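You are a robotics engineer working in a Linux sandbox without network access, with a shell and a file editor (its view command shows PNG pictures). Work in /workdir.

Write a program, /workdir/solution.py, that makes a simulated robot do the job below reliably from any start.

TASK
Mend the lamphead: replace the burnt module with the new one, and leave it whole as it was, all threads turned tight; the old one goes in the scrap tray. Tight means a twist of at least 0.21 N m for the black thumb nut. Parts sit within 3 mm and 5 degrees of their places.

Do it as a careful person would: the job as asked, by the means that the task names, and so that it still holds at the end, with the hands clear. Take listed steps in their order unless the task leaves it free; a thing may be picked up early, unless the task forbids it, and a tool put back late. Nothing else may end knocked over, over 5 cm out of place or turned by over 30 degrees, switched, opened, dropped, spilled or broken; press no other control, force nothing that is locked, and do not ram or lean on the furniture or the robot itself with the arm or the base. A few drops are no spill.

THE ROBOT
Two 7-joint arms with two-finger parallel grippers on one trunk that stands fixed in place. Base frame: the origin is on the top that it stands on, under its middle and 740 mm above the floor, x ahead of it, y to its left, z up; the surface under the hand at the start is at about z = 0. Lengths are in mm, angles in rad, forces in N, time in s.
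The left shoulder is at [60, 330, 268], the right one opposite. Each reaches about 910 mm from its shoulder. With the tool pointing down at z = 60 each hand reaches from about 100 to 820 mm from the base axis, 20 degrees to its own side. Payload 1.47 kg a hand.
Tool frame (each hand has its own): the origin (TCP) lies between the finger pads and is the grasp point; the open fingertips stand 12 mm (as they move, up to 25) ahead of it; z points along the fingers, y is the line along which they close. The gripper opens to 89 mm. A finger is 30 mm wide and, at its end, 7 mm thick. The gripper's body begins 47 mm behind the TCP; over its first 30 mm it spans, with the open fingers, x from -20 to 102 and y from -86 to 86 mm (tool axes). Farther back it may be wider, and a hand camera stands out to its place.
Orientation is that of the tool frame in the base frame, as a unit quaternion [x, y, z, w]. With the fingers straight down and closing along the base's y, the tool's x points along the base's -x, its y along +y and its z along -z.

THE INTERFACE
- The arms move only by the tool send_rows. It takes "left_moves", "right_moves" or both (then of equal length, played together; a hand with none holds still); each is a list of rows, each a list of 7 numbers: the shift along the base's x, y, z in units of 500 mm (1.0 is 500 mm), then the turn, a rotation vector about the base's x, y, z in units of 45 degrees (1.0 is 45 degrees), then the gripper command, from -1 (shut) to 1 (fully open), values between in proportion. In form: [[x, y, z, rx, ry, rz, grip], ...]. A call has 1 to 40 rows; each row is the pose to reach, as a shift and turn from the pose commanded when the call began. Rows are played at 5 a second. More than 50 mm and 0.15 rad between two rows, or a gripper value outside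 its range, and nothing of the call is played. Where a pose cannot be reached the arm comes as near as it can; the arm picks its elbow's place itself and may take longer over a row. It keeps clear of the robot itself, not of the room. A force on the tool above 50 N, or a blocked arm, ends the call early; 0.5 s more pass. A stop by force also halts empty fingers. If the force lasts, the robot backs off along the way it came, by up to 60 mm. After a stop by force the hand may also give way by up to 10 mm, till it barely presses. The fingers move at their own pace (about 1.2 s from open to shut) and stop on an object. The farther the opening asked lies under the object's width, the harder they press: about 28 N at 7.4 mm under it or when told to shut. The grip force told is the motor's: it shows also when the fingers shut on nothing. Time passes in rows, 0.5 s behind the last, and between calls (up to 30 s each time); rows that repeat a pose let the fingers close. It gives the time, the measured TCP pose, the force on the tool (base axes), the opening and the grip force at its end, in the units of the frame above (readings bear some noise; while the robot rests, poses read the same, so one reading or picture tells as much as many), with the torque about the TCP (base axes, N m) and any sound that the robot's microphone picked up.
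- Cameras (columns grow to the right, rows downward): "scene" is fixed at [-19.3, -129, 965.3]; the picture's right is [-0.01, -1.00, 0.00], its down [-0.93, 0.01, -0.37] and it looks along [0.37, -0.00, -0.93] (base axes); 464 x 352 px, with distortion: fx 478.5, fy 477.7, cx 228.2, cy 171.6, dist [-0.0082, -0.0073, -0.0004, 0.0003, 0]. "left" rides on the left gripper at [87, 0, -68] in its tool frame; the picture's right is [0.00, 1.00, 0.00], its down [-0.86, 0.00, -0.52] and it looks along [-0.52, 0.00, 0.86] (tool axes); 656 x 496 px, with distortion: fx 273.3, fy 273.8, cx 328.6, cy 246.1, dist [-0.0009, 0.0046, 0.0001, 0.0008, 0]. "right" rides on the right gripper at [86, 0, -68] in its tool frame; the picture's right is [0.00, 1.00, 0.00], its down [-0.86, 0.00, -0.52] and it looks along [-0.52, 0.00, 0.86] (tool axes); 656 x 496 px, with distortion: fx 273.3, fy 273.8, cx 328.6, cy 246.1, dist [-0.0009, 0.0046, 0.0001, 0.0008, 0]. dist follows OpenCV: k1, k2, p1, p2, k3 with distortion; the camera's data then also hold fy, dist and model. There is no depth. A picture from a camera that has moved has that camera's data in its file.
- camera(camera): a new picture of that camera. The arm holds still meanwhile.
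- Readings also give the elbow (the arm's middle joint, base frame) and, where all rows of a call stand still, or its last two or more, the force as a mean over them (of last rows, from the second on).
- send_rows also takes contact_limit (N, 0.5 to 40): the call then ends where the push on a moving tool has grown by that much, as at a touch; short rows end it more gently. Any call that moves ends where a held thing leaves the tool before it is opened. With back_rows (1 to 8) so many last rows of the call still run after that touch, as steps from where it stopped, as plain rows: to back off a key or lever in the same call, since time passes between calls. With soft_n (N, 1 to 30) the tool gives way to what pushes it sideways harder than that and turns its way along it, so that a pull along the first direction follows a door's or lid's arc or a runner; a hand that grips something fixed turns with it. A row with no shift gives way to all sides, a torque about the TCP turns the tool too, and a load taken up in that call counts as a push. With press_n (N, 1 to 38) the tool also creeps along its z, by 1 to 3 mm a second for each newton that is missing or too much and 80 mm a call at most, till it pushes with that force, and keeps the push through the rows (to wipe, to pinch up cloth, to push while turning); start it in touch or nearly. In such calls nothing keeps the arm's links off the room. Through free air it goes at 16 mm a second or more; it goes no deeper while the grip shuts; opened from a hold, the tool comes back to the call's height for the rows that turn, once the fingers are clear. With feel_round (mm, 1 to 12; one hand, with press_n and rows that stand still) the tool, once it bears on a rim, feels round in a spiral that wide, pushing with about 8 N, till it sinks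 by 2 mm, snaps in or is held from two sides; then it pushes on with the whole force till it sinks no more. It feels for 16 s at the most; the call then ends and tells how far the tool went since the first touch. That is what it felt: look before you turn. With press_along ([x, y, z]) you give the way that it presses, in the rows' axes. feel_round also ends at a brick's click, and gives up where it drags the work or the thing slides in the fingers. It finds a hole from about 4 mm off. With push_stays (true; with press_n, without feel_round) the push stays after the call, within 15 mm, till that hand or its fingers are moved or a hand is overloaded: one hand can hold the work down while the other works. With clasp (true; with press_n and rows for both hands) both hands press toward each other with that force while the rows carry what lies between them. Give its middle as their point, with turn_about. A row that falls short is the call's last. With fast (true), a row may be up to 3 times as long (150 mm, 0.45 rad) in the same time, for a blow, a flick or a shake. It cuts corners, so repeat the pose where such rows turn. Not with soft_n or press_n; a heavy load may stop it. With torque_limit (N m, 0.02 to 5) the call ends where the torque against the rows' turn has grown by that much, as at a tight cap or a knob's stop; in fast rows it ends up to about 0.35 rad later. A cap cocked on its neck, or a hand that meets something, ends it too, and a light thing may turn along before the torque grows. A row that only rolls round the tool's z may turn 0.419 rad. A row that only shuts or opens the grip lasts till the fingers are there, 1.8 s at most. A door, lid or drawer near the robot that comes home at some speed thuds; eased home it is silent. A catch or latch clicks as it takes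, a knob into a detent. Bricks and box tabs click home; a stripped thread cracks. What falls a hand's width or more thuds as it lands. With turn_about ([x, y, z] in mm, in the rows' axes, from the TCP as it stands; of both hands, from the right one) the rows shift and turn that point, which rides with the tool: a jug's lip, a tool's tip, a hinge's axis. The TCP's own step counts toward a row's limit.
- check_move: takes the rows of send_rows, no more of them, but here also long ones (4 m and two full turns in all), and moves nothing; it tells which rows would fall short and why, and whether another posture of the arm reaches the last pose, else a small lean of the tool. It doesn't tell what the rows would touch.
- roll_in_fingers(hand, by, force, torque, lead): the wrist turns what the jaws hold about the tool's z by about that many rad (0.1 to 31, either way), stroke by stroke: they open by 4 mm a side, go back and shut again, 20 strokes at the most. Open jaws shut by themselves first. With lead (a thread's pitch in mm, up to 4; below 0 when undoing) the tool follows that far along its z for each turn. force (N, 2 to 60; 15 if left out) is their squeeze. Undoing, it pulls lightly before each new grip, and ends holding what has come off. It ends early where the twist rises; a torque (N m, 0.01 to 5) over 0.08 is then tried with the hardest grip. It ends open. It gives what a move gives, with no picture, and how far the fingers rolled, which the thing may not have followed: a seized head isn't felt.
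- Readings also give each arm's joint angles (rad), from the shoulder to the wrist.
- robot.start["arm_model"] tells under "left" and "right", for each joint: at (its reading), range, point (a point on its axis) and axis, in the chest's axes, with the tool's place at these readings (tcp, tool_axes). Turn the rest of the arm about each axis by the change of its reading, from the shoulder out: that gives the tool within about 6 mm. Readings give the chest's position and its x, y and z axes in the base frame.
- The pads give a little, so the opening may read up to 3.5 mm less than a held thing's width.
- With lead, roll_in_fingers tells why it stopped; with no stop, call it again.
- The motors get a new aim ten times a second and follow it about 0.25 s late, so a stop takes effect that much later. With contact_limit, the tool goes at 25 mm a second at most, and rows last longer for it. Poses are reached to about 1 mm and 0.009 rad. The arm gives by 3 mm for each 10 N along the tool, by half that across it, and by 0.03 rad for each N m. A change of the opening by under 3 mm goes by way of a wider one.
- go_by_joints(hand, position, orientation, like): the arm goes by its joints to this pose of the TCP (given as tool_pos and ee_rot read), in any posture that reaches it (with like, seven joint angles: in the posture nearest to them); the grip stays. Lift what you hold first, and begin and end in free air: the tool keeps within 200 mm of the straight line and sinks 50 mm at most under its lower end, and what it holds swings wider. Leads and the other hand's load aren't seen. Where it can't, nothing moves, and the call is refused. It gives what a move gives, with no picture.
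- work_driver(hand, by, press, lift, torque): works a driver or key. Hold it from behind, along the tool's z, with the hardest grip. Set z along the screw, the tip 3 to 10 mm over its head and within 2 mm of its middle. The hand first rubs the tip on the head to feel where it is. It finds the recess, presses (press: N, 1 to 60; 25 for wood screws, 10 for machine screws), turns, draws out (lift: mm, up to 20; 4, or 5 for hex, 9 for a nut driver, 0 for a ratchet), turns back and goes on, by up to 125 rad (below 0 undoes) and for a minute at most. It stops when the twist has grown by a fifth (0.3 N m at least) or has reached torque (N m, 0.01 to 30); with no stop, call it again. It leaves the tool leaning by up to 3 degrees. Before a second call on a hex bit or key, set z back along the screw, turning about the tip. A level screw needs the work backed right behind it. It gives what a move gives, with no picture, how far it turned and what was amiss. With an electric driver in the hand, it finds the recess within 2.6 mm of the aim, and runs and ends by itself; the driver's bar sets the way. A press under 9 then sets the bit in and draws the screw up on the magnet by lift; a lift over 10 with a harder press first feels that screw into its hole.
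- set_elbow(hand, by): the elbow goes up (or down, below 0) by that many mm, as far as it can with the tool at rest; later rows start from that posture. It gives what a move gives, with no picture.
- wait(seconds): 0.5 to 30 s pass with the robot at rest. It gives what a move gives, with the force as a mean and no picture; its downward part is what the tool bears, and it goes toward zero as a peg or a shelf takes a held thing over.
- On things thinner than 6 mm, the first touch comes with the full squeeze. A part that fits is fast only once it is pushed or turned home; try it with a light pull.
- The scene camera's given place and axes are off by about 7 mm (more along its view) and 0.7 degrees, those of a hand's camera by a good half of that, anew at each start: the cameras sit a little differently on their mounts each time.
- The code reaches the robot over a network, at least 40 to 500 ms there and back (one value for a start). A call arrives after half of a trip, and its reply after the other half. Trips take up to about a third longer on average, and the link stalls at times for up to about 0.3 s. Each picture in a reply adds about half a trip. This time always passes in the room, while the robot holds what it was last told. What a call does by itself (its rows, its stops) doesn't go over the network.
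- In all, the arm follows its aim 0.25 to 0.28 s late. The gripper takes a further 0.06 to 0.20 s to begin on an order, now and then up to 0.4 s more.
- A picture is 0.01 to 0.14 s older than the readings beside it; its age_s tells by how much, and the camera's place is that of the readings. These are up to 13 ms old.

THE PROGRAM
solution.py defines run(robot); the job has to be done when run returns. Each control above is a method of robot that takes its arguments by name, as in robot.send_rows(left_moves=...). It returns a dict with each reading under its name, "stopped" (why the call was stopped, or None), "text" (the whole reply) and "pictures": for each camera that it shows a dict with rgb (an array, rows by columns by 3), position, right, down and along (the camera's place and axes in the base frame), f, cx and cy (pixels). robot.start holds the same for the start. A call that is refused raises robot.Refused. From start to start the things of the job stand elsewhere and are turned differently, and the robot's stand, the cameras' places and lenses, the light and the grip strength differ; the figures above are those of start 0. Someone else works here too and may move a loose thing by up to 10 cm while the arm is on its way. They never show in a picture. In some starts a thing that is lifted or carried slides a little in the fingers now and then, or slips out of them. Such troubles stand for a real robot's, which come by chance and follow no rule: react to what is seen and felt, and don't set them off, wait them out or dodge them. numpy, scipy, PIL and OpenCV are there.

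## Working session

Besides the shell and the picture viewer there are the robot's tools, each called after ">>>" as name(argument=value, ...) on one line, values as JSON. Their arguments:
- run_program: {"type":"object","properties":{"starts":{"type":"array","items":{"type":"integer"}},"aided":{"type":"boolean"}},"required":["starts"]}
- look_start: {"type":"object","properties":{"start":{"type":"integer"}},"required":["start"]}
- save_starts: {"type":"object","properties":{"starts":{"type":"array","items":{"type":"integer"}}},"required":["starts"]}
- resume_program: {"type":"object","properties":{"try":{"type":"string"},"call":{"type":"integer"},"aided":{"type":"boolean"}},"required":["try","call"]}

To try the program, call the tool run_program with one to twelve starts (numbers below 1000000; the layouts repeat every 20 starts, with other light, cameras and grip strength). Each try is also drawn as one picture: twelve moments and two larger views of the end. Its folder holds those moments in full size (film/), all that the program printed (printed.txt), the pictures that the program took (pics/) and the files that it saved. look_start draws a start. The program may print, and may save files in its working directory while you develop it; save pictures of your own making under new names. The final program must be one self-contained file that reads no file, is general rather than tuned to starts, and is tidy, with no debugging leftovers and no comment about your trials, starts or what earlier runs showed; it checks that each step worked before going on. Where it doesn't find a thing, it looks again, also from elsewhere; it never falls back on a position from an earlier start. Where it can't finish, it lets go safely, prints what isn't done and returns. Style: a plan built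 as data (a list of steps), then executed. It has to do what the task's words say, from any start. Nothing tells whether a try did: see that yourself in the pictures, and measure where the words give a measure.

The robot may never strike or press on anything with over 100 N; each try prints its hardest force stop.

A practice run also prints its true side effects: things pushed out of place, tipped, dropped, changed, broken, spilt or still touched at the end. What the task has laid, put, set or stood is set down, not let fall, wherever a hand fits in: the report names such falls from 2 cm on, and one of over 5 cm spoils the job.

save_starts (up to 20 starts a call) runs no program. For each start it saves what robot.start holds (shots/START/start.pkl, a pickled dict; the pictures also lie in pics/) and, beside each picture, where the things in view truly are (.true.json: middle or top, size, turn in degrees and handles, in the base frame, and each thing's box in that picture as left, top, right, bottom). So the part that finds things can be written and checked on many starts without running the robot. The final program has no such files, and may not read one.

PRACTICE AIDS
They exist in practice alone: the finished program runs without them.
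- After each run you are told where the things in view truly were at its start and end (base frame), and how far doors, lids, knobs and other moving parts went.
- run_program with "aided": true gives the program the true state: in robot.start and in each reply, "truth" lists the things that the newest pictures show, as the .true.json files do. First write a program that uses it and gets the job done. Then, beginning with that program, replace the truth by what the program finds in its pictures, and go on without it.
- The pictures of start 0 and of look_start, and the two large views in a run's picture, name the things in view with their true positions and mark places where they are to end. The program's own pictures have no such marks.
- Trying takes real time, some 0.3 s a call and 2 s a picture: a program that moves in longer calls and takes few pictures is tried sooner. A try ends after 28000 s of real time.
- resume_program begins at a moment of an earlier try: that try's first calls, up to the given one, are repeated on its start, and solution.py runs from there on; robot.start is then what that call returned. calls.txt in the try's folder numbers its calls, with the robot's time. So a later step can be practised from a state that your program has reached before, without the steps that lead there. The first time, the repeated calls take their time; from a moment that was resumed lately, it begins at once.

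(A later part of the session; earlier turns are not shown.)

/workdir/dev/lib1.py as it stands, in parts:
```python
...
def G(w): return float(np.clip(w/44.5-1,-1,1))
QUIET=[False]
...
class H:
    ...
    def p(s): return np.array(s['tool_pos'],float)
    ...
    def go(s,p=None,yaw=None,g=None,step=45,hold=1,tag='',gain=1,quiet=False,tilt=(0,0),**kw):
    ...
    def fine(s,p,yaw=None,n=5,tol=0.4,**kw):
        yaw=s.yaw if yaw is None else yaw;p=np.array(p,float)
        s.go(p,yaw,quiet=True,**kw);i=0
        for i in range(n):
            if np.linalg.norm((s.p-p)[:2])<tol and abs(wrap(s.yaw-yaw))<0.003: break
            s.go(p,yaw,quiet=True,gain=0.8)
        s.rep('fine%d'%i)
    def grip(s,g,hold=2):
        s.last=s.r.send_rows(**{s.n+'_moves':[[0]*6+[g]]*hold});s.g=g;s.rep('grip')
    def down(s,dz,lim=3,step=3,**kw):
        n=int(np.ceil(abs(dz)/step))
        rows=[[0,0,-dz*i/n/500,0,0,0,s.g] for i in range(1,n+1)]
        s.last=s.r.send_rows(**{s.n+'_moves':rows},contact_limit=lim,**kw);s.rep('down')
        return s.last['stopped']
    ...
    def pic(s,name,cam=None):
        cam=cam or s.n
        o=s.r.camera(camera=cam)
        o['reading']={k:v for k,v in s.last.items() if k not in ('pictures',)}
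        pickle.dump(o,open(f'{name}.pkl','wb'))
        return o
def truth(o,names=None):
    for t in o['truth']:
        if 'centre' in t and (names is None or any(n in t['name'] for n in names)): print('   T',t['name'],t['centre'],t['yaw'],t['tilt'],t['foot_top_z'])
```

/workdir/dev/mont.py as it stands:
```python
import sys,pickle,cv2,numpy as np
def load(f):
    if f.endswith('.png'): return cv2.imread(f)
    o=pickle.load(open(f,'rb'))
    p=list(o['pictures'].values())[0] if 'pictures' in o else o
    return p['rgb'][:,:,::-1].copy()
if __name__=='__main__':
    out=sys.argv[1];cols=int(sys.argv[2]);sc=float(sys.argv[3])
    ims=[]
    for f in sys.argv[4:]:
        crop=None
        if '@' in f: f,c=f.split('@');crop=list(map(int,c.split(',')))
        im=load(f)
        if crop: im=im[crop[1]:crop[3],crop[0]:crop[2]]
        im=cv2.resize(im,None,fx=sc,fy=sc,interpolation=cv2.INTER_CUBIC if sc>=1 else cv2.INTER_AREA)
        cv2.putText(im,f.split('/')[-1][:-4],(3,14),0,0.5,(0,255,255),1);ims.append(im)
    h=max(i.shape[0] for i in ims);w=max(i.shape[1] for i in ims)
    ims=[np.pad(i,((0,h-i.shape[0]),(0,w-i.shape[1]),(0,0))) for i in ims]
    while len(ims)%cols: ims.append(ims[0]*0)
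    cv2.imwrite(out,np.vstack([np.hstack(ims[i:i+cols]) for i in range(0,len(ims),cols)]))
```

```bash
cd /workdir/runs/009_start0; grep -v -E "T module \[300.0, -(156|200)" printed.txt | head -88 | cut -c1-130
```

```text
   T module [430.0, -311.0, 6.0] -161.0 0 [0.0, 12.0]
   T module [301.0, -244.0, 68.0] 180.0 0 [62.0, 74.0]
mod (0, 0) above p [300.2, -243.7, 81.2] yaw -90.16 F [-0.9, -0.6, -0.5] T [0.0, -0.03, -0.02] op 31.8 
      down p [300.1, -243.8, 74.1] yaw -90.16 F [-0.6, 1.9, -0.6] T [0.03, 0.02, -0.02] op 31.8 STOP
   T module [300.0, -244.0, 52.0] 180.0 0 [46.0, 58.0]
mod (1, 0) above p [301.0, -243.9, 81.0] yaw -90.16 F [1.1, -0.6, -0.8] T [0.0, 0.0, 0.02] op 31.8 
      down p [301.1, -243.6, 75.5] yaw -90.16 F [-1.0, 0.5, 0.2] T [0.02, -0.01, 0.02] op 31.8 STOP
mod (2, 0) above p [302.0, -244.6, 81.2] yaw -89.60 F [-0.2, 0.0, -1.2] T [0.0, -0.03, -0.01] op 31.8 
      down p [301.9, -243.6, 75.6] yaw -89.68 F [-0.9, -0.1, 0.2] T [-0.03, -0.01, -0.02] op 31.8 STOP
mod (3, 0) above p [303.0, -243.4, 80.9] yaw -90.16 F [0.3, 1.0, -1.4] T [-0.01, 0.01, -0.01] op 31.8 
      down p [302.9, -243.5, 76.8] yaw -90.16 F [-0.5, -0.8, 0.1] T [-0.02, -0.01, 0.01] op 31.8 STOP
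mod (0, 1) above p [300.3, -242.8, 80.6] yaw -90.16 F [-1.1, 1.0, -0.7] T [-0.01, -0.03, -0.01] op 31.8 
      down p [299.8, -243.4, 73.8] yaw -90.16 F [0.0, 0.0, 0.5] T [0.03, 0.02, 0.01] op 31.8 STOP
mod (0, 2) above p [300.2, -242.0, 81.6] yaw -90.16 F [0.5, -0.6, -0.9] T [0.02, -0.02, -0.03] op 31.8 
      down p [301.0, -242.3, 75.2] yaw -89.84 F [0.3, 0.0, 0.7] T [-0.02, 0.03, 0.04] op 31.8 STOP
mod (0, 3) above p [300.1, -241.1, 80.9] yaw -89.84 F [-0.7, 0.0, -0.9] T [-0.02, -0.01, -0.02] op 31.8 
      down p [300.4, -239.8, 76.7] yaw -89.84 F [-0.4, 0.0, 1.0] T [0.03, 0.02, 0.01] op 31.8 STOP
mod (0, 0) above p [299.8, -243.9, 81.0] yaw -89.92 F [0.1, -0.1, 0.0] T [0.0, 0.01, 0.03] op 31.8 
      down p [299.9, -244.1, 74.5] yaw -89.92 F [0.1, -0.1, -0.7] T [-0.02, -0.01, 0.01] op 31.8 STOP
   T module [300.0, -244.0, 53.0] -180.0 0 [47.0, 59.0]
   T module [300.0, -244.0, 51.0] -180.0 0 [45.0, 57.0]
   T reflector block [356.0, 291.0, 6.0] -87.0 0 [0.0, 12.0]
refl (0, 0) above p [300.2, -199.6, 128.8] yaw -90.00 F [-0.1, -0.4, -0.4] T [-0.01, -0.01, 0.01] op 0.0 
      down p [299.1, -200.8, 115.7] yaw -90.00 F [-0.2, -0.3, -1.2] T [-0.01, -0.02, -0.03] op 0.0 
refl (1, 0) above p [301.1, -200.0, 128.4] yaw -89.84 F [0.3, -0.9, 0.2] T [0.0, 0.02, 0.02] op 0.0 
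      down p [300.7, -199.7, 114.8] yaw -90.00 F [-0.2, 0.6, 0.2] T [-0.01, 0.0, 0.01] op 0.0 
refl (2, 0) above p [301.9, -200.4, 129.4] yaw -89.92 F [-0.6, -0.3, 0.2] T [0.01, -0.01, 0.02] op 0.0 
      down p [301.8, -199.8, 114.5] yaw -89.84 F [-0.3, 0.4, -0.1] T [0.03, 0.01, -0.02] op 0.0 
refl (3, 0) above p [303.2, -200.1, 128.9] yaw -90.16 F [-0.1, -0.2, -0.4] T [-0.03, 0.0, -0.02] op 0.0 
      down p [303.9, -200.4, 115.3] yaw -89.60 F [0.2, -0.1, -0.9] T [-0.01, -0.03, 0.02] op 0.0 
refl (0, 1) above p [299.5, -198.6, 128.8] yaw -89.84 F [-0.6, 0.0, 1.0] T [-0.02, 0.01, -0.02] op 0.0 
      down p [298.6, -198.4, 114.8] yaw -90.32 F [0.0, -0.2, -0.1] T [-0.05, -0.02, -0.01] op 0.0 
refl (0, 2) above p [300.8, -198.2, 129.1] yaw -90.00 F [-0.3, -0.6, 0.2] T [0.0, -0.02, -0.01] op 0.0 
      down p [300.5, -198.3, 115.0] yaw -90.00 F [-0.3, -0.7, -0.3] T [-0.02, 0.01, -0.01] op 0.0 
refl (0, 3) above p [300.3, -196.8, 129.4] yaw -90.00 F [-0.2, 0.2, -0.3] T [0.03, -0.02, -0.03] op 0.0 
      down p [300.2, -197.5, 115.5] yaw -90.00 F [0.1, -0.2, 0.0] T [-0.05, 0.0, -0.03] op 0.0 
refl (0, 0) above p [299.5, -199.4, 128.4] yaw -90.00 F [0.9, -0.7, -0.6] T [0.02, -0.03, -0.03] op 0.0 
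      down p [300.0, -199.8, 114.5] yaw -90.00 F [-0.7, 0.5, -0.7] T [-0.02, 0.0, 0.02] op 0.0 
  home p [299.8, -200.2, 81.4] yaw -90.00 F [0.1, -0.2, 1.8] T [-0.02, 0.02, -0.02] op 0.0 STOP
   T reflector block [356.0, 291.0, 6.0] -87.0 0 [0.0, 12.0]
   T reflector block [356.0, 291.0, 6.0] -87.0 0 [0.0, 12.0]
   T lens plate [300.0, -199.0, 118.0] -90.0 0 [112.0, 125.0]
lens (0, 0) above p [299.4, -199.3, 129.4] yaw -90.00 F [0.2, -1.0, -1.3] T [0.01, 0.02, 0.02] op 50.2 
      down p [300.0, -197.8, 127.8] yaw -90.00 F [-0.2, 0.1, 0.6] T [0.07, 0.01, -0.01] op 50.2 STOP
lens (1, 0) above p [301.2, -199.9, 129.4] yaw -90.00 F [0.5, 0.1, -1.3] T [0.03, -0.01, 0.02] op 50.2 
      down p [300.8, -200.2, 127.3] yaw -89.92 F [-0.3, -0.3, 0.1] T [-0.01, -0.02, -0.01] op 50.2 STOP
lens (2, 0) above p [302.2, -199.9, 129.5] yaw -89.92 F [-1.1, 0.8, -1.2] T [-0.01, -0.05, -0.01] op 50.2 
      down p [303.2, -199.5, 128.1] yaw -89.92 F [-0.2, -0.2, 1.2] T [-0.15, 0.02, -0.01] op 50.2 STOP
lens (3, 0) above p [302.9, -200.0, 128.6] yaw -89.84 F [0.4, 0.5, -0.9] T [0.0, 0.02, 0.01] op 50.2 
      down p [303.0, -200.1, 127.9] yaw -89.84 F [-0.2, 0.7, 0.2] T [0.07, -0.01, 0.0] op 50.2 STOP
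lens (0, 1) above p [299.9, -199.2, 129.2] yaw -89.84 F [0.4, 0.1, -1.0] T [0.04, -0.02, -0.03] op 50.2 
      down p [300.5, -200.2, 127.3] yaw -89.84 F [0.7, -0.1, -0.1] T [-0.02, 0.03, -0.02] op 50.2 STOP
lens (0, 2) above p [300.3, -198.2, 129.1] yaw -89.84 F [0.3, -0.1, -0.5] T [-0.01, 0.01, 0.0] op 50.2 
      down p [300.8, -197.8, 128.1] yaw -89.84 F [0.1, -0.3, 1.5] T [-0.19, -0.01, -0.05] op 50.2 STOP
lens (0, 3) above p [300.4, -196.7, 129.6] yaw -90.40 F [-0.6, 0.4, -1.3] T [0.0, 0.03, 0.01] op 50.2 
      down p [300.2, -196.1, 128.1] yaw -90.32 F [0.4, 0.0, 0.4] T [0.07, -0.02, 0.0] op 50.2 STOP
lens (0, 0) above p [300.2, -199.5, 129.0] yaw -90.08 F [0.6, -0.2, -0.5] T [0.0, -0.04, -0.02] op 50.2 
      down p [300.4, -200.2, 127.4] yaw -90.08 F [0.1, -0.4, 0.4] T [-0.01, -0.01, 0.01] op 50.2 STOP
  home p [300.4, -198.9, 128.1] yaw -90.00 F [0.4, 0.1, -0.1] T [0.08, 0.0, 0.03] op 50.2 STOP
   T lens plate [300.0, -198.0, 111.0] -90.0 0 [104.0, 118.0]
   T lens plate [300.0, -198.0, 111.0] -90.0 0 [104.0, 118.0]
   T lamp hood [301.0, -199.0, 119.0] -90.0 0 [113.0, 124.0]
time_s: 852.2
left_tool_pos: [250.6, 619.5, 379.8]
left_ee_rot: [0.295, 0.956, 0.0, 0.001]
left_ft_force: [-0.3, 0.7, 0.6]
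left_wrist_torque: [-0.04, -0.02, 0.0]
left_opening: 88.8
left_grip_force: 0.1
left_joint angles: [-1.272, -0.438, 0.211, 2.018, 0.091, 1.555, 1.461]
left_elbow: [47.9, 252.2, 556.1]
right_tool_pos: [300.7, -199.9, 136.1]
right_ee_rot: [0.706, 0.708, 0.002, -0.004]
right_ft_force: [-5.7, -5.8, 27.9]
right_wrist_torque: [-0.16, 0.21, 0.03]
right_opening: 55.7
right_grip_force: 27.1
right_joint angles: [0.651, -0.583, -0.173, 2.84, -0.11, 0.88, -0.995]
right_elbow: [-26.6, -408.4, 540.1]
right joints allow a turn about the tool's z of: [5.061, -2.793]
chest position: [0.0, 0.1, 268.1]
chest axes: [[1.0, 0.0, 0.0003], [0.0, 1.0, -0.0002], [-0.0003, 0.0002, 1.0]]
stops so far: 1, the hardest at 50 N
Traceback (most recent call last):
```

```bash
cd /workdir/runs/009_start0; python3 - <<'E'
import pickle
for n in ['nm0','nm5','nm7','refl0','refl1','refl2','lens0']:
    o=pickle.load(open(n+'.pkl','rb'))
    print(n,o['reading']['time_s'],o['reading']['right_tool_pos'],[(t['centre'],t['yaw']) for t in o['truth'] if 'refl' in t['name']])
E
python3 ../../dev/mont.py ../../dev/m.png 3 1.6 refl0.pkl@130,0,530,450 lens1.pkl@130,0,530,450 lens4.pkl@130,0,530,450
```

```text
nm0 563.7 [429.4, -311.3, 70.9] [([282.0, 260.0, 6.0], -90.0)]
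nm5 578.2 [300.7, -243.7, 89.4] [([282.0, 260.0, 6.0], -90.0)]
nm7 643.1 [300.0, -244.3, 174.2] [([282.0, 260.0, 6.0], -90.0)]
refl0 647.8 [284.3, 260.9, 57.0] [([341.0, 285.0, 6.0], -88.0)]
refl1 653.4 [282.0, 260.6, 27.2] [([356.0, 291.0, 6.0], -87.0)]
refl2 655.0 [281.2, 262.2, 173.4] [([356.0, 291.0, 6.0], -87.0)]
lens0 753.2 [279.2, 48.6, 60.9] [([356.0, 291.0, 6.0], -87.0)]
```

View /workdir/dev/m.png

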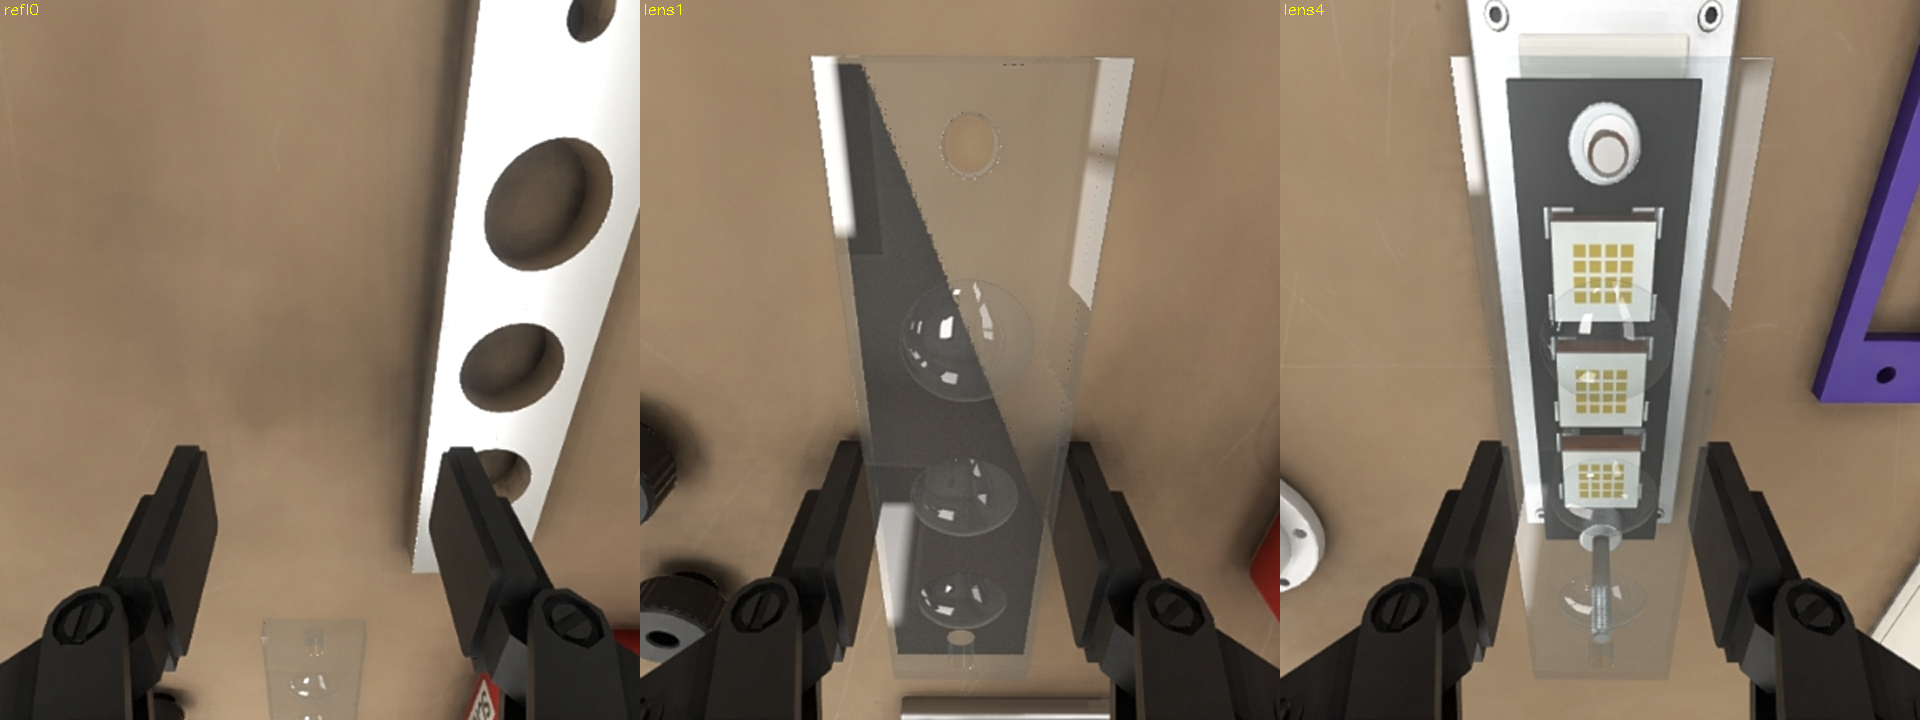

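```bash
cd /workdir; cat > dev/vis0.py <<'E'
import numpy as np,cv2,pickle
from scipy.spatial.transform import Rotation as Rot
from scipy.optimize import least_squares
from scipy.ndimage import map_coordinates,gaussian_filter1d
def rz(a): return Rot.from_euler('z',a).as_matrix()
class View:
    def __init__(s,p):
        s.rgb=p['rgb'].astype(np.float32);s.t0=np.array(p['position'],float)
        u,_,vt=np.linalg.svd(np.array([p['right'],p['down'],p['along']],float).T);s.R0=u@vt
        s.f=np.array([p['f'],p.get('fy',p['f'])]);s.c=np.array([p['cx'],p['cy']]);s.k=np.array(p.get('dist',[0]*5),float)
        s.set(np.zeros(9))
    def set(s,m):
        s.R=s.R0@Rot.from_rotvec(m[3:6]).as_matrix();s.t=s.t0+s.R0@m[:3];s.m=np.r_[m,np.zeros(9)][:9]
    def proj(s,P):
        c=(P-s.t)@s.R;x=c[...,0]/c[...,2];y=c[...,1]/c[...,2];r=x*x+y*y;k1,k2,p1,p2,k3=s.k
        g=1+r*(k1+r*(k2+r*k3))
        return np.stack([x*g+2*p1*x*y+p2*(r+2*x*x),y*g+p1*(r+2*y*y)+2*p2*x*y],-1)*s.f*(1+s.m[6])+s.c+s.m[7:9]
    def top(s,c,z,half,res):
        xs=np.arange(-half[0],half[0]+1e-6,res);ys=np.arange(-half[1],half[1]+1e-6,res)
        X,Y=np.meshgrid(xs,ys);uv=s.proj(np.stack([X+c[0],Y+c[1],X*0+z],-1)).astype(np.float32)
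        return cv2.remap(s.rgb,uv[...,0],uv[...,1],cv2.INTER_CUBIC)
def load(f):
    o=pickle.load(open(f,'rb'));v=View(list(o['pictures'].values())[0]);v.o=o;return v
def rect(a,b,step=3,sign=1,gap=2):
    P=[];N=[]
    for x in np.linspace(-a+gap,a-gap,int(2*a/step)):
        for q in (-1,1): P.append([x,q*b]);N.append([0,q*sign])
    for y in np.linspace(-b+gap,b-gap,int(2*b/step)*2):
        for q in (-1,1): P.append([q*a,y]);N.append([q*sign,0])
    return np.array(P,float),np.array(N,float)
def purple(rgb): return rgb[...,2]-rgb[...,1]
def search(img,uv,n,L,pol):
    s=np.arange(-L,L+.01,0.5)
    pts=uv[:,None]+s[None,:,None]*n[:,None]
    pr=map_coordinates(img,[pts[...,1],pts[...,0]],order=1,mode='nearest')
    g=gaussian_filter1d(pr,1.5,axis=1,order=1,mode='nearest')*pol*2
    i=np.clip(g.argmax(1),1,len(s)-2);r=np.arange(len(uv));a,b,c=g[r,i-1],g[r,i],g[r,i+1]
    d=s[i]+0.5*np.clip(0.5*(a-c)/np.minimum(a-2*b+c,-1e-6),-1,1)
    return d,b
E
cat > dev/cal0.py <<'E'
import sys;sys.path.insert(0,'dev')
from vis0 import *
fs=['runs/002_start0/a%d.pkl'%i for i in [0,1,2,3,4,5,6,13]]+['runs/003_start0/b0.pkl','runs/005_start0/d0_0.pkl']
V=[load(f) for f in fs]
P,N=rect(96,28)
def world(x,v):
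    R=rz(x[11]);Pm=P+N*x[13]*0
    Pw=np.c_[Pm,Pm[:,0]*0]@R.T+[x[9],x[10],0];Nw=np.c_[N,N[:,0]*0]@R.T
    Pw[:,2]=np.where(((v.t-Pw)*Nw).sum(1)>0,79,90)+x[12]
    return Pw,Nw
for free in [[0,1,2,3,4,5,9,10,11,13],[0,1,2,3,4,5,6,9,10,11,12,13]]:
  for kind in ['bg','rb']:
    x=np.r_[np.zeros(9),300,-200,-np.pi/2,0,0]
    for L in [14,8,4,3,3]:
        obs=[]
        for v in V:
            v.set(x[:9]);Pw,Nw=world(x,v);uv=v.proj(Pw);T=np.cross([0,0,1],Nw);t=v.proj(Pw+T*.1)-uv;n=np.c_[t[:,1],-t[:,0]];n/=np.linalg.norm(n,axis=1)[:,None]
            n*=np.sign(((v.proj(Pw+Nw*.1)-uv)*n).sum(1))[:,None]
            d,st=search(purple(v.rgb) if kind=='bg' else v.rgb[...,2]-v.rgb[...,0]*.5-v.rgb[...,1]*.5,uv,n,L,-1)
            ok=(st>6)&(uv[:,0]>8)&(uv[:,0]<648)&(uv[:,1]>8)&(uv[:,1]<455)&(abs(d)<L-.6)
            obs.append((ok,uv+n*d[:,None],n))
        def res(y,split=False):
            z=x.copy();z[free]=y;r=[]
            for v,(ok,q,n) in zip(V,obs):
                v.set(z[:9]);Pw,_=world(z,v);r.append((((v.proj(Pw)-q)*n).sum(1)+z[13])[ok])
            return r if split else np.concatenate(r)
        s=least_squares(res,x[free],loss='cauchy',f_scale=max(.4,L/8),x_scale='jac');x[free]=s.x
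    print(kind,x.round(4).tolist(),[round(float(np.median(abs(r))),2) for r in res(s.x,True)])
E
python3 dev/cal0.py
```

```text
bg [-1.7202, 2.4682, 1.8951, -0.0036, 0.0022, -0.0023, 0.0, 0.0, 0.0, 300.2331, -200.1518, -1.5725, 0.0, -0.444] [0.18, 0.34, 0.1, 0.13, 0.14, 0.1, 0.15, 0.2, 0.25, 0.07]
rb [-1.6845, 2.5327, 1.9009, -0.0033, 0.0019, -0.0022, 0.0, 0.0, 0.0, 300.2501, -200.1817, -1.5728, 0.0, -0.455] [0.2, 0.33, 0.13, 0.15, 0.14, 0.16, 0.12, 0.16, 0.24, 0.07]
bg [-1.7111, 3.0728, 0.7213, -0.0039, 0.0022, -0.0026, 0.0, 0.0, 0.0, 300.2169, -200.1698, -1.5723, 1.1917, -0.3887] [0.2, 0.28, 0.09, 0.11, 0.16, 0.11, 0.15, 0.16, 0.25, 0.07]
rb [-1.6869, 3.0329, 0.981, -0.0035, 0.002, -0.0025, -0.0005, 0.0, 0.0, 300.2321, -200.1895, -1.5725, 1.0119, -0.403] [0.24, 0.29, 0.12, 0.13, 0.15, 0.18, 0.12, 0.16, 0.25, 0.07]
```

```bash
cd /workdir; cat > dev/meas.py <<'E'
import sys;sys.path.insert(0,'dev')
from vis0 import *
M=np.r_[-1.70,2.5,1.9,-.0035,.002,-.0023]
def tv(f,c,z,half=(16,16),res=.08):
    v=load(f);v.set(M);im=np.clip(v.top(np.array(c)+[.2,-.15],z,half,res),0,255).astype(np.uint8)[:,:,::-1].copy()
    h,w=im.shape[:2]
    for k in range(-int(half[0]),int(half[0])+1):
        x=int(w/2+k/res);cv2.line(im,(x,h//2-(8 if k%5==0 else 3)),(x,h//2+(8 if k%5==0 else 3)),(0,0,255))
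    for k in range(-int(half[1]),int(half[1])+1):
        y=int(h/2+k/res);cv2.line(im,(w//2-(8 if k%5==0 else 3),y),(w//2+(8 if k%5==0 else 3),y),(0,0,255))
    cv2.putText(im,f.split('/')[-1]+' z%g'%z,(3,14),0,.5,(0,255,255));return im
r='runs/007_start0/'
ims=[tv(r+'hood1.pkl',[300,-120],90),tv(r+'hood1.pkl',[300,-120],104),tv(r+'refl4.pkl',[300,-120],127.2),tv(r+'hood4.pkl',[300,-120],129.3),
tv('runs/009_start0/lens1.pkl',[280,128],9),tv(r+'m0.pkl',[300,-120],58),tv('runs/002_start0/a4.pkl',[300,-280],108),tv(r+'n1.pkl',[300,-244],46,(24,24),.12)]
cv2.imwrite('dev/m.png',np.vstack([np.hstack(ims[:4]),np.hstack(ims[4:])]))
E
python3 dev/meas.py
```

```text
(no output)
```

View /workdir/dev/m.png

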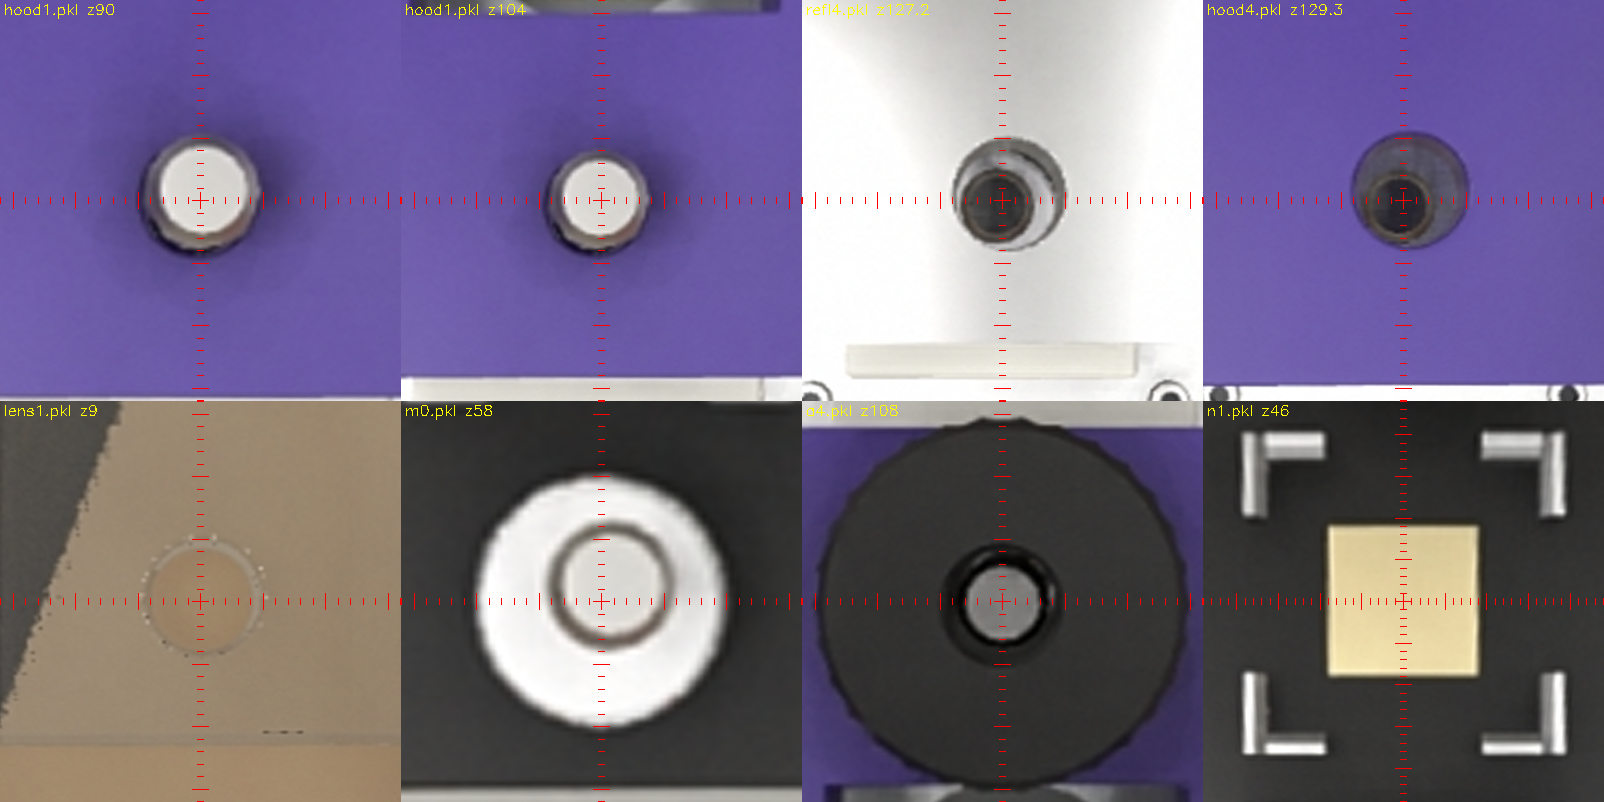

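```bash
cd /workdir; cat dev/lib1.py > solution.py; cat >> solution.py <<'E'
def find(o,name,near=None):
    c=[t for t in o['truth'] if t['name']==name]
    if near is not None: c.sort(key=lambda t:np.linalg.norm(np.array(t['centre'][:2])-near))
    return c[0]
def b(h): return f"{h['tool_pos']} y{h.yaw/D+90:.2f} F{h['ft_force']} T{h['wrist_torque']}"
def extra(h): return [l[:150] for l in h.last['text'].split('\n') if not l.startswith(('left_','right_','chest','time_s','stops so','right joints'))]
def feel(h,w,n,rows=5):
    h.last=h.r.send_rows(right_moves=[[0]*6+[h.g]]*rows,press_n=n,feel_round=w)
def run(robot):
    QUIET[0]=True
    h=H(robot,'right')
    Y=-90*D
    ym=(-161+90)*D
    h.go([430,-311,175],ym,g=G(55));h.go([430,-311,70],ym)
    h.fine([430,-311,45],ym);h.down(45-28);h.grip(-1,4)
    h.go([430,-311,175],ym);h.go([300,-244,175],Y);h.go([300,-244,90],Y)
    for off in [(1.5,0),(0,-2.5),(0,0)]:
        h.fine([300+off[0],-244+off[1],81],Y,tol=0.3);h.down(14,lim=10,step=1.5);print('mod A',off,b(h))
        h.down(-(81-h.p[2]),lim=10)
        h.fine([300+off[0],-244+off[1],79],Y,tol=0.3);feel(h,3,8);print('mod B',off,b(h),extra(h))
        if off!=(0,0): h.down(-(81-h.p[2]),lim=15)
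    h.grip(G(46));h.go([300,-244,175],Y)
    for nm,key,w,z,spot in [('refl','reflector block',44,25,[282,261]),('lens','lens plate',50,23.7,[280,48]),('hood','lamp hood',56,23,[439,-138])]:
        y=Y
        h.go(spot+[175],Y,g=G(w+16))
        for i in range(4):
            h.go(spot+[70],y);t=find(h.pic(nm+'0_%d'%i),key)
            if np.linalg.norm(np.array(t['centre'][:2])-spot)<2: break
            spot=t['centre'][:2];y=t['yaw']*D
        h.fine(spot+[35],y);h.down(35-z);h.grip(-1,4);h.pic(nm+'1')
        h.go(spot+[175],y);h.pic(nm+'2')
        h.go([300,-200,175],Y);h.fine([300,-200,135],Y);truth(h.pic(nm+'3'),[key])
        tests=[(0,0,0),(1.2,0,0),(0,-1.2,0),(0,0,0.8),(2.5,0,0),(-2,2,0),(1,0,1.2),(0,0,0)] if nm=='refl' else [(1.2,0,0),(0,0,0.8),(0,0,0)]
        for k,off in enumerate(tests):
            h.fine([300+off[0],-200+off[1],131],Y+off[2]*D,tol=0.3);h.down(14,lim=10,step=1.5);print(nm,'A',off,b(h),h.last['stopped'] is not None)
            h.down(-(131-h.p[2]),lim=15)
            h.fine([300+off[0],-200+off[1],131],Y+off[2]*D,tol=0.3);feel(h,4,10);print('   B',b(h),extra(h));truth(h.pic(nm+'4_%d'%k),[key])
            if k<len(tests)-1:
                h.down(-(133-h.p[2]),lim=15)
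                if h.last['stopped']: print('stuck',b(h))
        h.grip(G(w+16));h.go([300,-200,175],Y);truth(h.pic(nm+'6'),[key])
    h.pic('end')
E
```

```text
(no output)
```

>>> resume_program(try="007_start0", call=174, aided=true)

```text
start 0: the program ran to its end; ended at 1089 s after 316 calls; force stops 1, the hardest at 50 N; side effects: none; picture: runs/010_start0/film.png
truly, at the start (base frame, mm): module middle [300.0, -156.0, 51.0], turned -90.0 degrees; module middle [300.0, -200.0, 51.0], turned -90.0 degrees; module middle [430.0, -311.0, 6.0], turned -161.0 degrees; reflector block middle [300.0, -200.0, 64.0], turned -90.0 degrees; lens plate middle [300.0, -200.0, 77.0], turned -90.0 degrees; lamp hood middle [300.0, -200.0, 84.0], turned -90.0 degrees; black thumb nut middle [300.0, -120.0, 99.0], turned -90.0 degrees; black thumb nut middle [300.0, -280.0, 99.0], turned -90.0 degrees; burnt module middle [300.0, -244.0, 51.0], turned -90.0 degrees; scrap top [420.0, 70.0, 4.0], turned -90.0 degrees; scrap tray middle [420.0, 70.0, 15.0], turned -90.0 degrees; lamphead leaflet middle [616.0, -259.0, 133.0], turned -93.0 degrees
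truly, at the end (base frame, mm): module middle [300.0, -156.0, 51.0], turned -90.0 degrees; module middle [300.0, -200.0, 51.0], turned -90.0 degrees; module middle [300.0, -244.0, 51.0], turned -179.0 degrees; reflector block middle [300.0, -200.0, 64.0], turned -90.0 degrees; lens plate middle [300.0, -200.0, 77.0], turned -90.0 degrees; lamp hood middle [300.0, -200.0, 85.0], turned -90.0 degrees; black thumb nut middle [192.0, 60.0, 9.0], turned -91.0 degrees; black thumb nut middle [189.0, -2.0, 9.0], turned -91.0 degrees; burnt module middle [421.0, 71.0, 10.0], turned -90.0 degrees; scrap top [420.0, 70.0, 4.0], turned -90.0 degrees; lamphead leaflet middle [616.0, -259.0, 133.0], turned -93.0 degrees; scrap tray middle [420.0, 70.0, 15.0], turned -90.0 degrees; brass thumb nut middle [280.0, 790.0, 9.0], turned -90.0 degrees; strap clamp middle [379.0, 745.0, 5.0], turned 0.0 degrees; strap clamp middle [379.0, 800.0, 5.0], turned 0.0 degrees; brass thumb nut middle [280.0, 855.0, 9.0], turned -90.0 degrees
']
   T reflector block [299.0, -200.0, 64.0] -90.0 0 [58.0, 70.0]
   T reflector block [301.0, -200.0, 64.0] -90.0 0 [58.0, 70.0]
   T lens plate [300.0, -200.0, 118.0] -90.0 0 [111.0, 125.0]
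lens A (1.2, 0, 0) [301.9, -199.6, 127.6] y0.32 F[-0.9, -0.2, 0.8] T[0.01, 0.03, 0.06] True
   B [300.6, -199.0, 93.8] y-0.16 F[-0.1, 0.4, -0.4] T[0.11, -0.02, -0.03] ['the right tool went since the first touch: [-1.1, 0.5, -33.7]', 'stopped in row 5 (right hand): it sank and bears again, or is held from two sides; the commanded pose is now the measured one']
   T lens plate [301.0, -199.0, 77.0] -90.0 0 [70.0, 84.0]
lens A (0, 0, 0.8) [301.3, -199.3, 120.3] y0.81 F[0.1, -1.7, 6.5] T[-0.59, 0.03, -0.07] False
   B [300.2, -199.8, 93.2] y0.65 F[0.3, 0.2, -0.4] T[0.09, -0.06, -0.02] ['the right tool went since the first touch: [0.2, 0.4, -19.2]', 'stopped in row 5 (right hand): it sank and bears again, or is held from two sides; the commanded pose is now the measured one']
   T lens plate [300.0, -200.0, 77.0] -90.0 1 [70.0, 84.0]
lens A (0, 0, 0) [299.4, -200.1, 117.1] y0.32 F[-0.4, 0.4, -0.8] T[0.01, 0.02, 0.01] False
   B [299.2, -199.4, 92.4] y-0.16 F[4.5, -2.9, 3.2] T[-0.14, 0.02, 0.24] ['the right tool went since the first touch: [-1.4, -0.3, -2.3]']
   T lens plate [299.0, -199.0, 77.0] -90.0 0 [70.0, 84.0]
   T lens plate [299.0, -199.0, 77.0] -90.0 0 [70.0, 84.0]
   T lamp hood [301.0, -199.0, 117.0] -90.0 0 [111.0, 122.0]
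hood A (1.2, 0, 0) [301.8, -199.4, 127.1] y0.16 F[-1.0, 0.2, -0.5] T[-0.07, -0.02, 0.02] True
   B [301.6, -197.1, 115.2] y0.65 F[-0.8, -0.5, -0.3] T[0.04, -0.02, -0.01] ['the right tool went since the first touch: [-0.2, 2.6, -11.6]', 'stopped in row 5 (right hand): it sank and bears again, or is held from two sides; the commanded pose is now the measured one']
   T lamp hood [301.0, -199.0, 98.0] -89.0 8 [78.0, 118.0]
hood A (0, 0, 0.8) [299.8, -199.5, 117.8] y0.65 F[2.7, -0.4, 0.7] T[0.08, -0.04, -0.32] False
   B [300.3, -200.8, 101.2] y0.16 F[-2.8, 2.8, 9.2] T[0.23, 0.14, -0.05] ['the right tool went since the first touch: [0.1, -0.8, -1.0]']
   T lamp hood [300.0, -201.0, 85.0] -90.0 0 [79.0, 90.0]
hood A (0, 0, 0) [300.8, -199.6, 117.2] y-0.08 F[0.3, 0.1, -0.3] T[-0.01, 0.0, 0.0] False
   B [299.9, -198.8, 98.5] y0.97 F[0.6, 0.0, 5.5] T[-0.04, 0.05, -1.32] ['the right tool went since the first touch: [-0.7, 0.9, -2.5]']
   T lamp hood [300.0, -200.0, 85.0] -89.0 0 [79.0, 90.0]
   T lamp hood [300.0, -200.0, 85.0] -90.0 0 [79.0, 90.0]
```

```bash
cd /workdir/runs/010_start0; head -34 printed.txt | cut -c1-260; tail -1 calls.txt
```

```text
mod A (1.5, 0) [300.2, -243.3, 75.9] y0.00 F[0.3, -1.0, 1.1] T[-0.01, -0.01, -0.02]
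mod B (1.5, 0) [299.9, -244.8, 73.8] y0.00 F[-0.1, 0.2, 1.3] T[-0.01, -0.01, -0.01] ['the right tool went since the first touch: [-1.4, -1.0, -2.0]', 'stopped in row 5 (right hand): it sank and bears again, or is held from two sides; the commanded pose is now 
mod A (0, -2.5) [300.6, -245.2, 75.4] y0.16 F[0.2, 0.3, 0.3] T[0.01, 0.03, 0.01]
mod B (0, -2.5) [299.8, -244.5, 73.9] y0.40 F[0.3, 0.2, 0.3] T[0.03, 0.0, -0.02] ['the right tool went since the first touch: [-1.2, 1.1, -1.8]', 'stopped in row 5 (right hand): it sank and bears again, or is held from two sides; the commanded pose is now the 
mod A (0, 0) [299.5, -244.4, 73.8] y0.00 F[0.5, 0.4, 0.1] T[0.0, 0.03, 0.03]
mod B (0, 0) [300.0, -244.9, 73.9] y0.81 F[-0.4, 1.7, 0.9] T[0.04, -0.04, -0.02] ['the right tool went since the first touch: [0.2, -0.5, 0.1]', 'stopped in row 5 (right hand): it sank and bears again, or is held from two sides; the commanded pose is now the m
   T reflector block [300.0, -200.0, 117.0] -90.0 0 [110.0, 123.0]
refl A (0, 0, 0) [299.5, -200.3, 116.8] y0.00 F[0.1, 0.4, -2.1] T[-0.01, -0.01, 0.02] False
   B [300.0, -200.3, 81.6] y-0.81 F[0.9, 0.5, 4.6] T[0.06, 0.1, 0.83] ['the right tool went since the first touch: [-0.7, -0.2, -0.7]']
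   T reflector block [300.0, -200.0, 64.0] -91.0 0 [58.0, 70.0]
refl A (1.2, 0, 0) [301.7, -199.4, 127.5] y0.16 F[0.3, -0.4, -2.6] T[0.03, -0.04, 0.02] True
   B [299.3, -200.9, 81.7] y0.00 F[0.3, -0.4, -3.1] T[0.03, 0.0, 0.01] ['the right tool went since the first touch: [-1.7, -0.7, -45.4]', 'stopped in row 5 (right hand): it sank and bears again, or is held from two sides; the commanded pose is now the measured
   T reflector block [299.0, -201.0, 64.0] -90.0 0 [58.0, 70.0]
refl A (0, -1.2, 0) [299.9, -200.6, 118.7] y0.00 F[0.1, 2.5, -0.7] T[0.05, 0.0, 0.01] False
   B [299.6, -199.4, 81.6] y0.16 F[-0.1, 0.7, -1.0] T[-0.03, -0.03, -0.11] ['the right tool went since the first touch: [-1.2, 1.1, 0.1]', 'stopped in row 5 (right hand): it sank and bears again, or is held from two sides; the commanded pose is now the measure
   T reflector block [300.0, -199.0, 64.0] -90.0 1 [58.0, 70.0]
refl A (0, 0, 0.8) [299.8, -200.3, 118.0] y0.40 F[3.6, 0.6, -1.4] T[0.04, -0.06, -0.23] False
   B [299.9, -199.4, 80.8] y-0.40 F[1.2, -6.3, 8.4] T[0.2, 0.09, 0.38] ['the right tool went since the first touch: [-0.2, 1.2, -0.4]']
   T reflector block [300.0, -199.0, 64.0] -90.0 0 [58.0, 70.0]
refl A (2.5, 0, 0) [303.1, -198.9, 127.0] y0.16 F[0.2, 1.0, -0.2] T[0.04, -0.06, -0.01] True
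   B [300.4, -200.3, 80.9] y0.00 F[-0.1, -0.5, -2.5] T[-0.03, -0.03, 0.02] ['the right tool went since the first touch: [-3.2, -0.6, -46.0]', 'stopped in row 5 (right hand): it sank and bears again, or is held from two sides; the commanded pose is now the meas
   T reflector block [300.0, -200.0, 64.0] -90.0 0 [58.0, 70.0]
refl A (-2, 2, 0) [298.8, -197.2, 126.8] y0.00 F[-0.4, 0.2, -1.4] T[0.17, 0.0, 0.01] True
   B [299.3, -199.7, 80.8] y-0.16 F[1.4, 0.3, -2.1] T[0.0, -0.02, 0.07] ['the right tool went since the first touch: [0.0, -3.2, -46.0]', 'stopped in row 5 (right hand): it sank and bears again, or is held from two sides; the commanded pose is now the measured
   T reflector block [300.0, -200.0, 64.0] -90.0 0 [58.0, 70.0]
refl A (1, 0, 1.2) [301.2, -199.7, 125.0] y1.13 F[0.3, -0.2, -0.9] T[-0.08, 0.0, 0.01] True
   B [300.2, -200.3, 80.8] y0.00 F[-0.6, -0.5, -2.2] T[-0.03, 0.03, 0.01] ['the right tool went since the first touch: [-0.6, -0.6, -43.7]', 'stopped in row 5 (right hand): it sank and bears again, or is held from two sides; the commanded pose is now the measu
   T reflector block [300.0, -200.0, 64.0] -90.0 0 [58.0, 70.0]
refl A (0, 0, 0) [300.5, -200.0, 116.2] y0.00 F[-0.2, -0.1, -2.1] T[-0.01, 0.01, 0.02] False
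   B [299.4, -200.0, 80.2] y0.00 F[-0.2, 1.3, 7.4] T[-0.02, 0.06, -0.07] ['the right tool went since the first touch: [-1.4, 0.3, -0.4]']
   T reflector block [299.0, -200.0, 64.0] -90.0 0 [58.0, 70.0]
   T reflector block [301.0, -200.0, 64.0] -90.0 0 [58.0, 70.0]
   T lens plate [300.0, -200.0, 118.0] -90.0 0 [111.0, 125.0]
lens A (1.2, 0, 0) [301.9, -199.6, 127.6] y0.32 F[-0.9, -0.2, 0.8] T[0.01, 0.03, 0.06] True
490 1088.9 s camera
```

```bash
cd /workdir; cat dev/lib1.py > solution.py; cat >> solution.py <<'E'
def find(o,name,near=None):
    c=[t for t in o['truth'] if t['name']==name]
    if near is not None: c.sort(key=lambda t:np.linalg.norm(np.array(t['centre'][:2])-near))
    return c[0]
def b(h): return f"t{h.last['time_s']} {h['tool_pos']} y{h.yaw/D:.1f} F{h['ft_force']} T{h['wrist_torque']} op{h['opening']} j7 {h['joint angles'][6]}"
def extra(h): return [l[:190] for l in h.last['text'].split('\n') if not l.startswith(('left_','right_','chest','time_s','stops so','right joints'))]
def run(robot):
    QUIET[0]=True
    h=H(robot,'right')
    Y=-90*D
    for k,(spot,sy) in enumerate([([192,60],-120),([189,-2],-280)]):
        h.go(spot+[175],Y,g=G(50))
        for i in range(4):
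            h.go(spot+[70],Y);t=find(h.pic('nut%d_0_%d'%(k,i)),'black thumb nut',spot)
            if np.linalg.norm(np.array(t['centre'][:2])-spot)<2: break
            spot=t['centre'][:2]
        h.fine(spot+[45],Y);h.down(45-28);h.grip(-1,4);h.pic('nut%d_1'%k);print('grasp',b(h))
        h.go(spot+[175],Y);h.go([300,sy,175],Y);h.pic('nut%d_2'%k);h.fine([300,sy,138],Y);print(b(h),find(h.pic('nut%d_3'%k),'black thumb nut',[300,sy]))
        for off in [(1,0),(2,0),(0,1.5),(0,-2.5),(0,0)] if k==0 else [(0,0)]:
            h.fine([300+off[0],sy+off[1],135],Y,tol=0.3);h.down(14,lim=5,step=1.5);print(off,b(h))
            if off!=(0,0): h.down(-(135-h.p[2]),lim=15)
        print(find(h.pic('nut%d_4'%k),'black thumb nut',[300,sy]))
        for i in range(6):
            h.last=robot.roll_in_fingers(hand='right',by=31,force=15,torque=[0.3,0.26][k],lead=1.25);print(b(h),extra(h))
            t=find(h.pic('nut%d_5'%k),'black thumb nut',[300,sy]);print('  ',t['centre'],t['yaw'],t['tilt'])
            if h.last['stopped']: break
        print({k:v for k,v in h.last.items() if not k.startswith(('left','right','text','truth','chest'))})
        h.g=G(h['opening'])
        h.last=robot.roll_in_fingers(hand='right',by=1,force=15,torque=[0.3,0.26][k],lead=1.25);print('again',b(h),extra(h))
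        t=find(h.pic('nut%d_6'%k),'black thumb nut',[300,sy]);print('  ',t['centre'],t['yaw'],t['tilt'])
        h.g=G(h['opening'])
        h.down(-50,step=10,lim=10)
        h.go(yaw=Y);h.last=robot.set_elbow(hand='right',by=300)
    h.pic('end')
E
```

```text
(no output)
```

>>> resume_program(try="010_start0", call=490, aided=true)

```text
start 0: the program ran to its end; ended at 1505 s after 86 calls; force stops 0; side effects: none; picture: runs/011_start0/film.png
truly, at the start (base frame, mm): module middle [300.0, -156.0, 51.0], turned -90.0 degrees; module middle [300.0, -200.0, 51.0], turned -90.0 degrees; module middle [430.0, -311.0, 6.0], turned -161.0 degrees; reflector block middle [300.0, -200.0, 64.0], turned -90.0 degrees; lens plate middle [300.0, -200.0, 77.0], turned -90.0 degrees; lamp hood middle [300.0, -200.0, 84.0], turned -90.0 degrees; black thumb nut middle [300.0, -120.0, 99.0], turned -90.0 degrees; black thumb nut middle [300.0, -280.0, 99.0], turned -90.0 degrees; burnt module middle [300.0, -244.0, 51.0], turned -90.0 degrees; scrap top [420.0, 70.0, 4.0], turned -90.0 degrees; scrap tray middle [420.0, 70.0, 15.0], turned -90.0 degrees; lamphead leaflet middle [616.0, -259.0, 133.0], turned -93.0 degrees
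truly, at the end (base frame, mm): module middle [300.0, -156.0, 51.0], turned -90.0 degrees; module middle [300.0, -200.0, 51.0], turned -90.0 degrees; module middle [300.0, -244.0, 51.0], turned 180.0 degrees; reflector block middle [325.0, -196.0, 62.0], turned -72.0 degrees; lens plate middle [281.0, 48.0, 7.0], turned -90.0 degrees; lamp hood middle [188.0, -215.0, 6.0], turned -98.0 degrees; black thumb nut middle [300.0, -120.0, 99.0], turned -91.0 degrees; black thumb nut middle [300.0, -280.0, 99.0], turned -88.0 degrees; burnt module middle [421.0, 71.0, 10.0], turned -90.0 degrees; scrap top [420.0, 70.0, 4.0], turned -90.0 degrees; lamphead leaflet middle [616.0, -259.0, 133.0], turned -93.0 degrees; scrap tray middle [420.0, 70.0, 15.0], turned -90.0 degrees; brass thumb nut middle [280.0, 790.0, 9.0], turned -90.0 degrees; strap clamp middle [379.0, 745.0, 5.0], turned 0.0 degrees; strap clamp middle [379.0, 800.0, 5.0], turned 0.0 degrees; brass thumb nut middle [280.0, 855.0, 9.0], turned -90.0 degrees
[-0.3, 0.5, -0.3] T[0.0, 0.01, -0.05] op44.8 j7 3.06 ['fingers rolled: 20.071', 'strokes: 7']
   [300.0, -120.0, 102.0] -161.0 0
t1268.1 [300.0, -119.8, 119.0] y19.3 F[0.5, -0.1, 0.2] T[0.02, 0.0, -0.01] op44.8 j7 3.06 ['fingers rolled: 15.708', 'strokes: 6']
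   [300.0, -120.0, 99.0] 19.0 0
t1292.5 [299.7, -120.2, 118.1] y138.9 F[-0.1, -0.8, -1.3] T[0.01, -0.01, 0.01] op44.8 j7 1.213 ['fingers rolled: 2.007', 'strokes: 3', 'stopped: the twist at the wrist rose to the torque asked for']
   [300.0, -120.0, 99.0] -86.0 0
{'stopped': 'the twist at the wrist rose to the torque asked for', 'time_s': 1292.5, 'stops so far': '1, the hardest at 50 N', 'fingers rolled': 2.007, 'strokes': 3, 'pictures': {}}
again t1305.0 [299.7, -120.1, 117.8] y131.3 F[-0.2, 0.0, -0.8] T[0.02, 0.02, -0.02] op44.2 j7 1.335 ['fingers rolled: 0.017', 'strokes: 2', 'stopped: the twist at the wrist rose to the torque asked for']
   [300.0, -120.0, 99.0] -91.0 0
grasp t1320.8 [189.0, -0.9, 28.2] y-90.0 F[-0.9, 0.7, 0.9] T[-0.02, 0.01, 0.02] op30.0 j7 -0.332
t1327.7 [300.1, -280.2, 138.0] y-89.9 F[0.8, 0.6, 0.6] T[0.04, 0.0, -0.05] op30.0 j7 -1.225 {'name': 'black thumb nut', 'centre': [300.0, -281.0, 119.0], 'size': [30.0, 30.0, 18.0], 'yaw': -91.0, 'tilt': 0, 'foot_top_z': [110.0, 128.0]}
(0, 0) t1331.9 [300.0, -279.7, 125.4] y-89.8 F[-0.2, -0.4, 0.8] T[0.08, -0.05, 0.0] op30.0 j7 -1.227
{'name': 'black thumb nut', 'centre': [300.0, -280.0, 106.0], 'size': [30.0, 30.0, 18.0], 'yaw': -91.0, 'tilt': 0, 'foot_top_z': [97.0, 115.0]}
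t1396.8 [300.2, -280.3, 121.5] y-10.2 F[1.0, -0.3, -0.3] T[0.0, 0.03, -0.02] op44.8 j7 3.009 ['fingers rolled: 20.595', 'strokes: 7']
   [300.0, -280.0, 102.0] 168.0 0
t1458.5 [299.7, -279.8, 118.1] y-10.7 F[-0.4, 0.1, -0.3] T[-0.02, 0.03, 0.02] op44.8 j7 3.033 ['fingers rolled: 15.708', 'strokes: 6']
   [300.0, -280.0, 99.0] -12.0 0
t1482.2 [299.6, -280.3, 117.7] y65.3 F[0.5, -0.1, 0.1] T[-0.01, 0.02, 0.01] op44.8 j7 1.892 ['fingers rolled: 1.484', 'strokes: 3', 'stopped: the twist at the wrist rose to the torque asked for']
   [300.0, -280.0, 99.0] -87.0 0
{'stopped': 'the twist at the wrist rose to the torque asked for', 'time_s': 1482.2, 'stops so far': '1, the hardest at 50 N', 'fingers rolled': 1.484, 'strokes': 3, 'pictures': {}}
again t1494.5 [299.6, -280.3, 117.4] y61.5 F[0.3, -0.1, -0.2] T[0.0, 0.0, 0.0] op44.8 j7 1.95 ['fingers rolled: 0.017', 'strokes: 2', 'stopped: the twist at the wrist rose to the torque asked for']
   [300.0, -280.0, 99.0] -88.0 0
```

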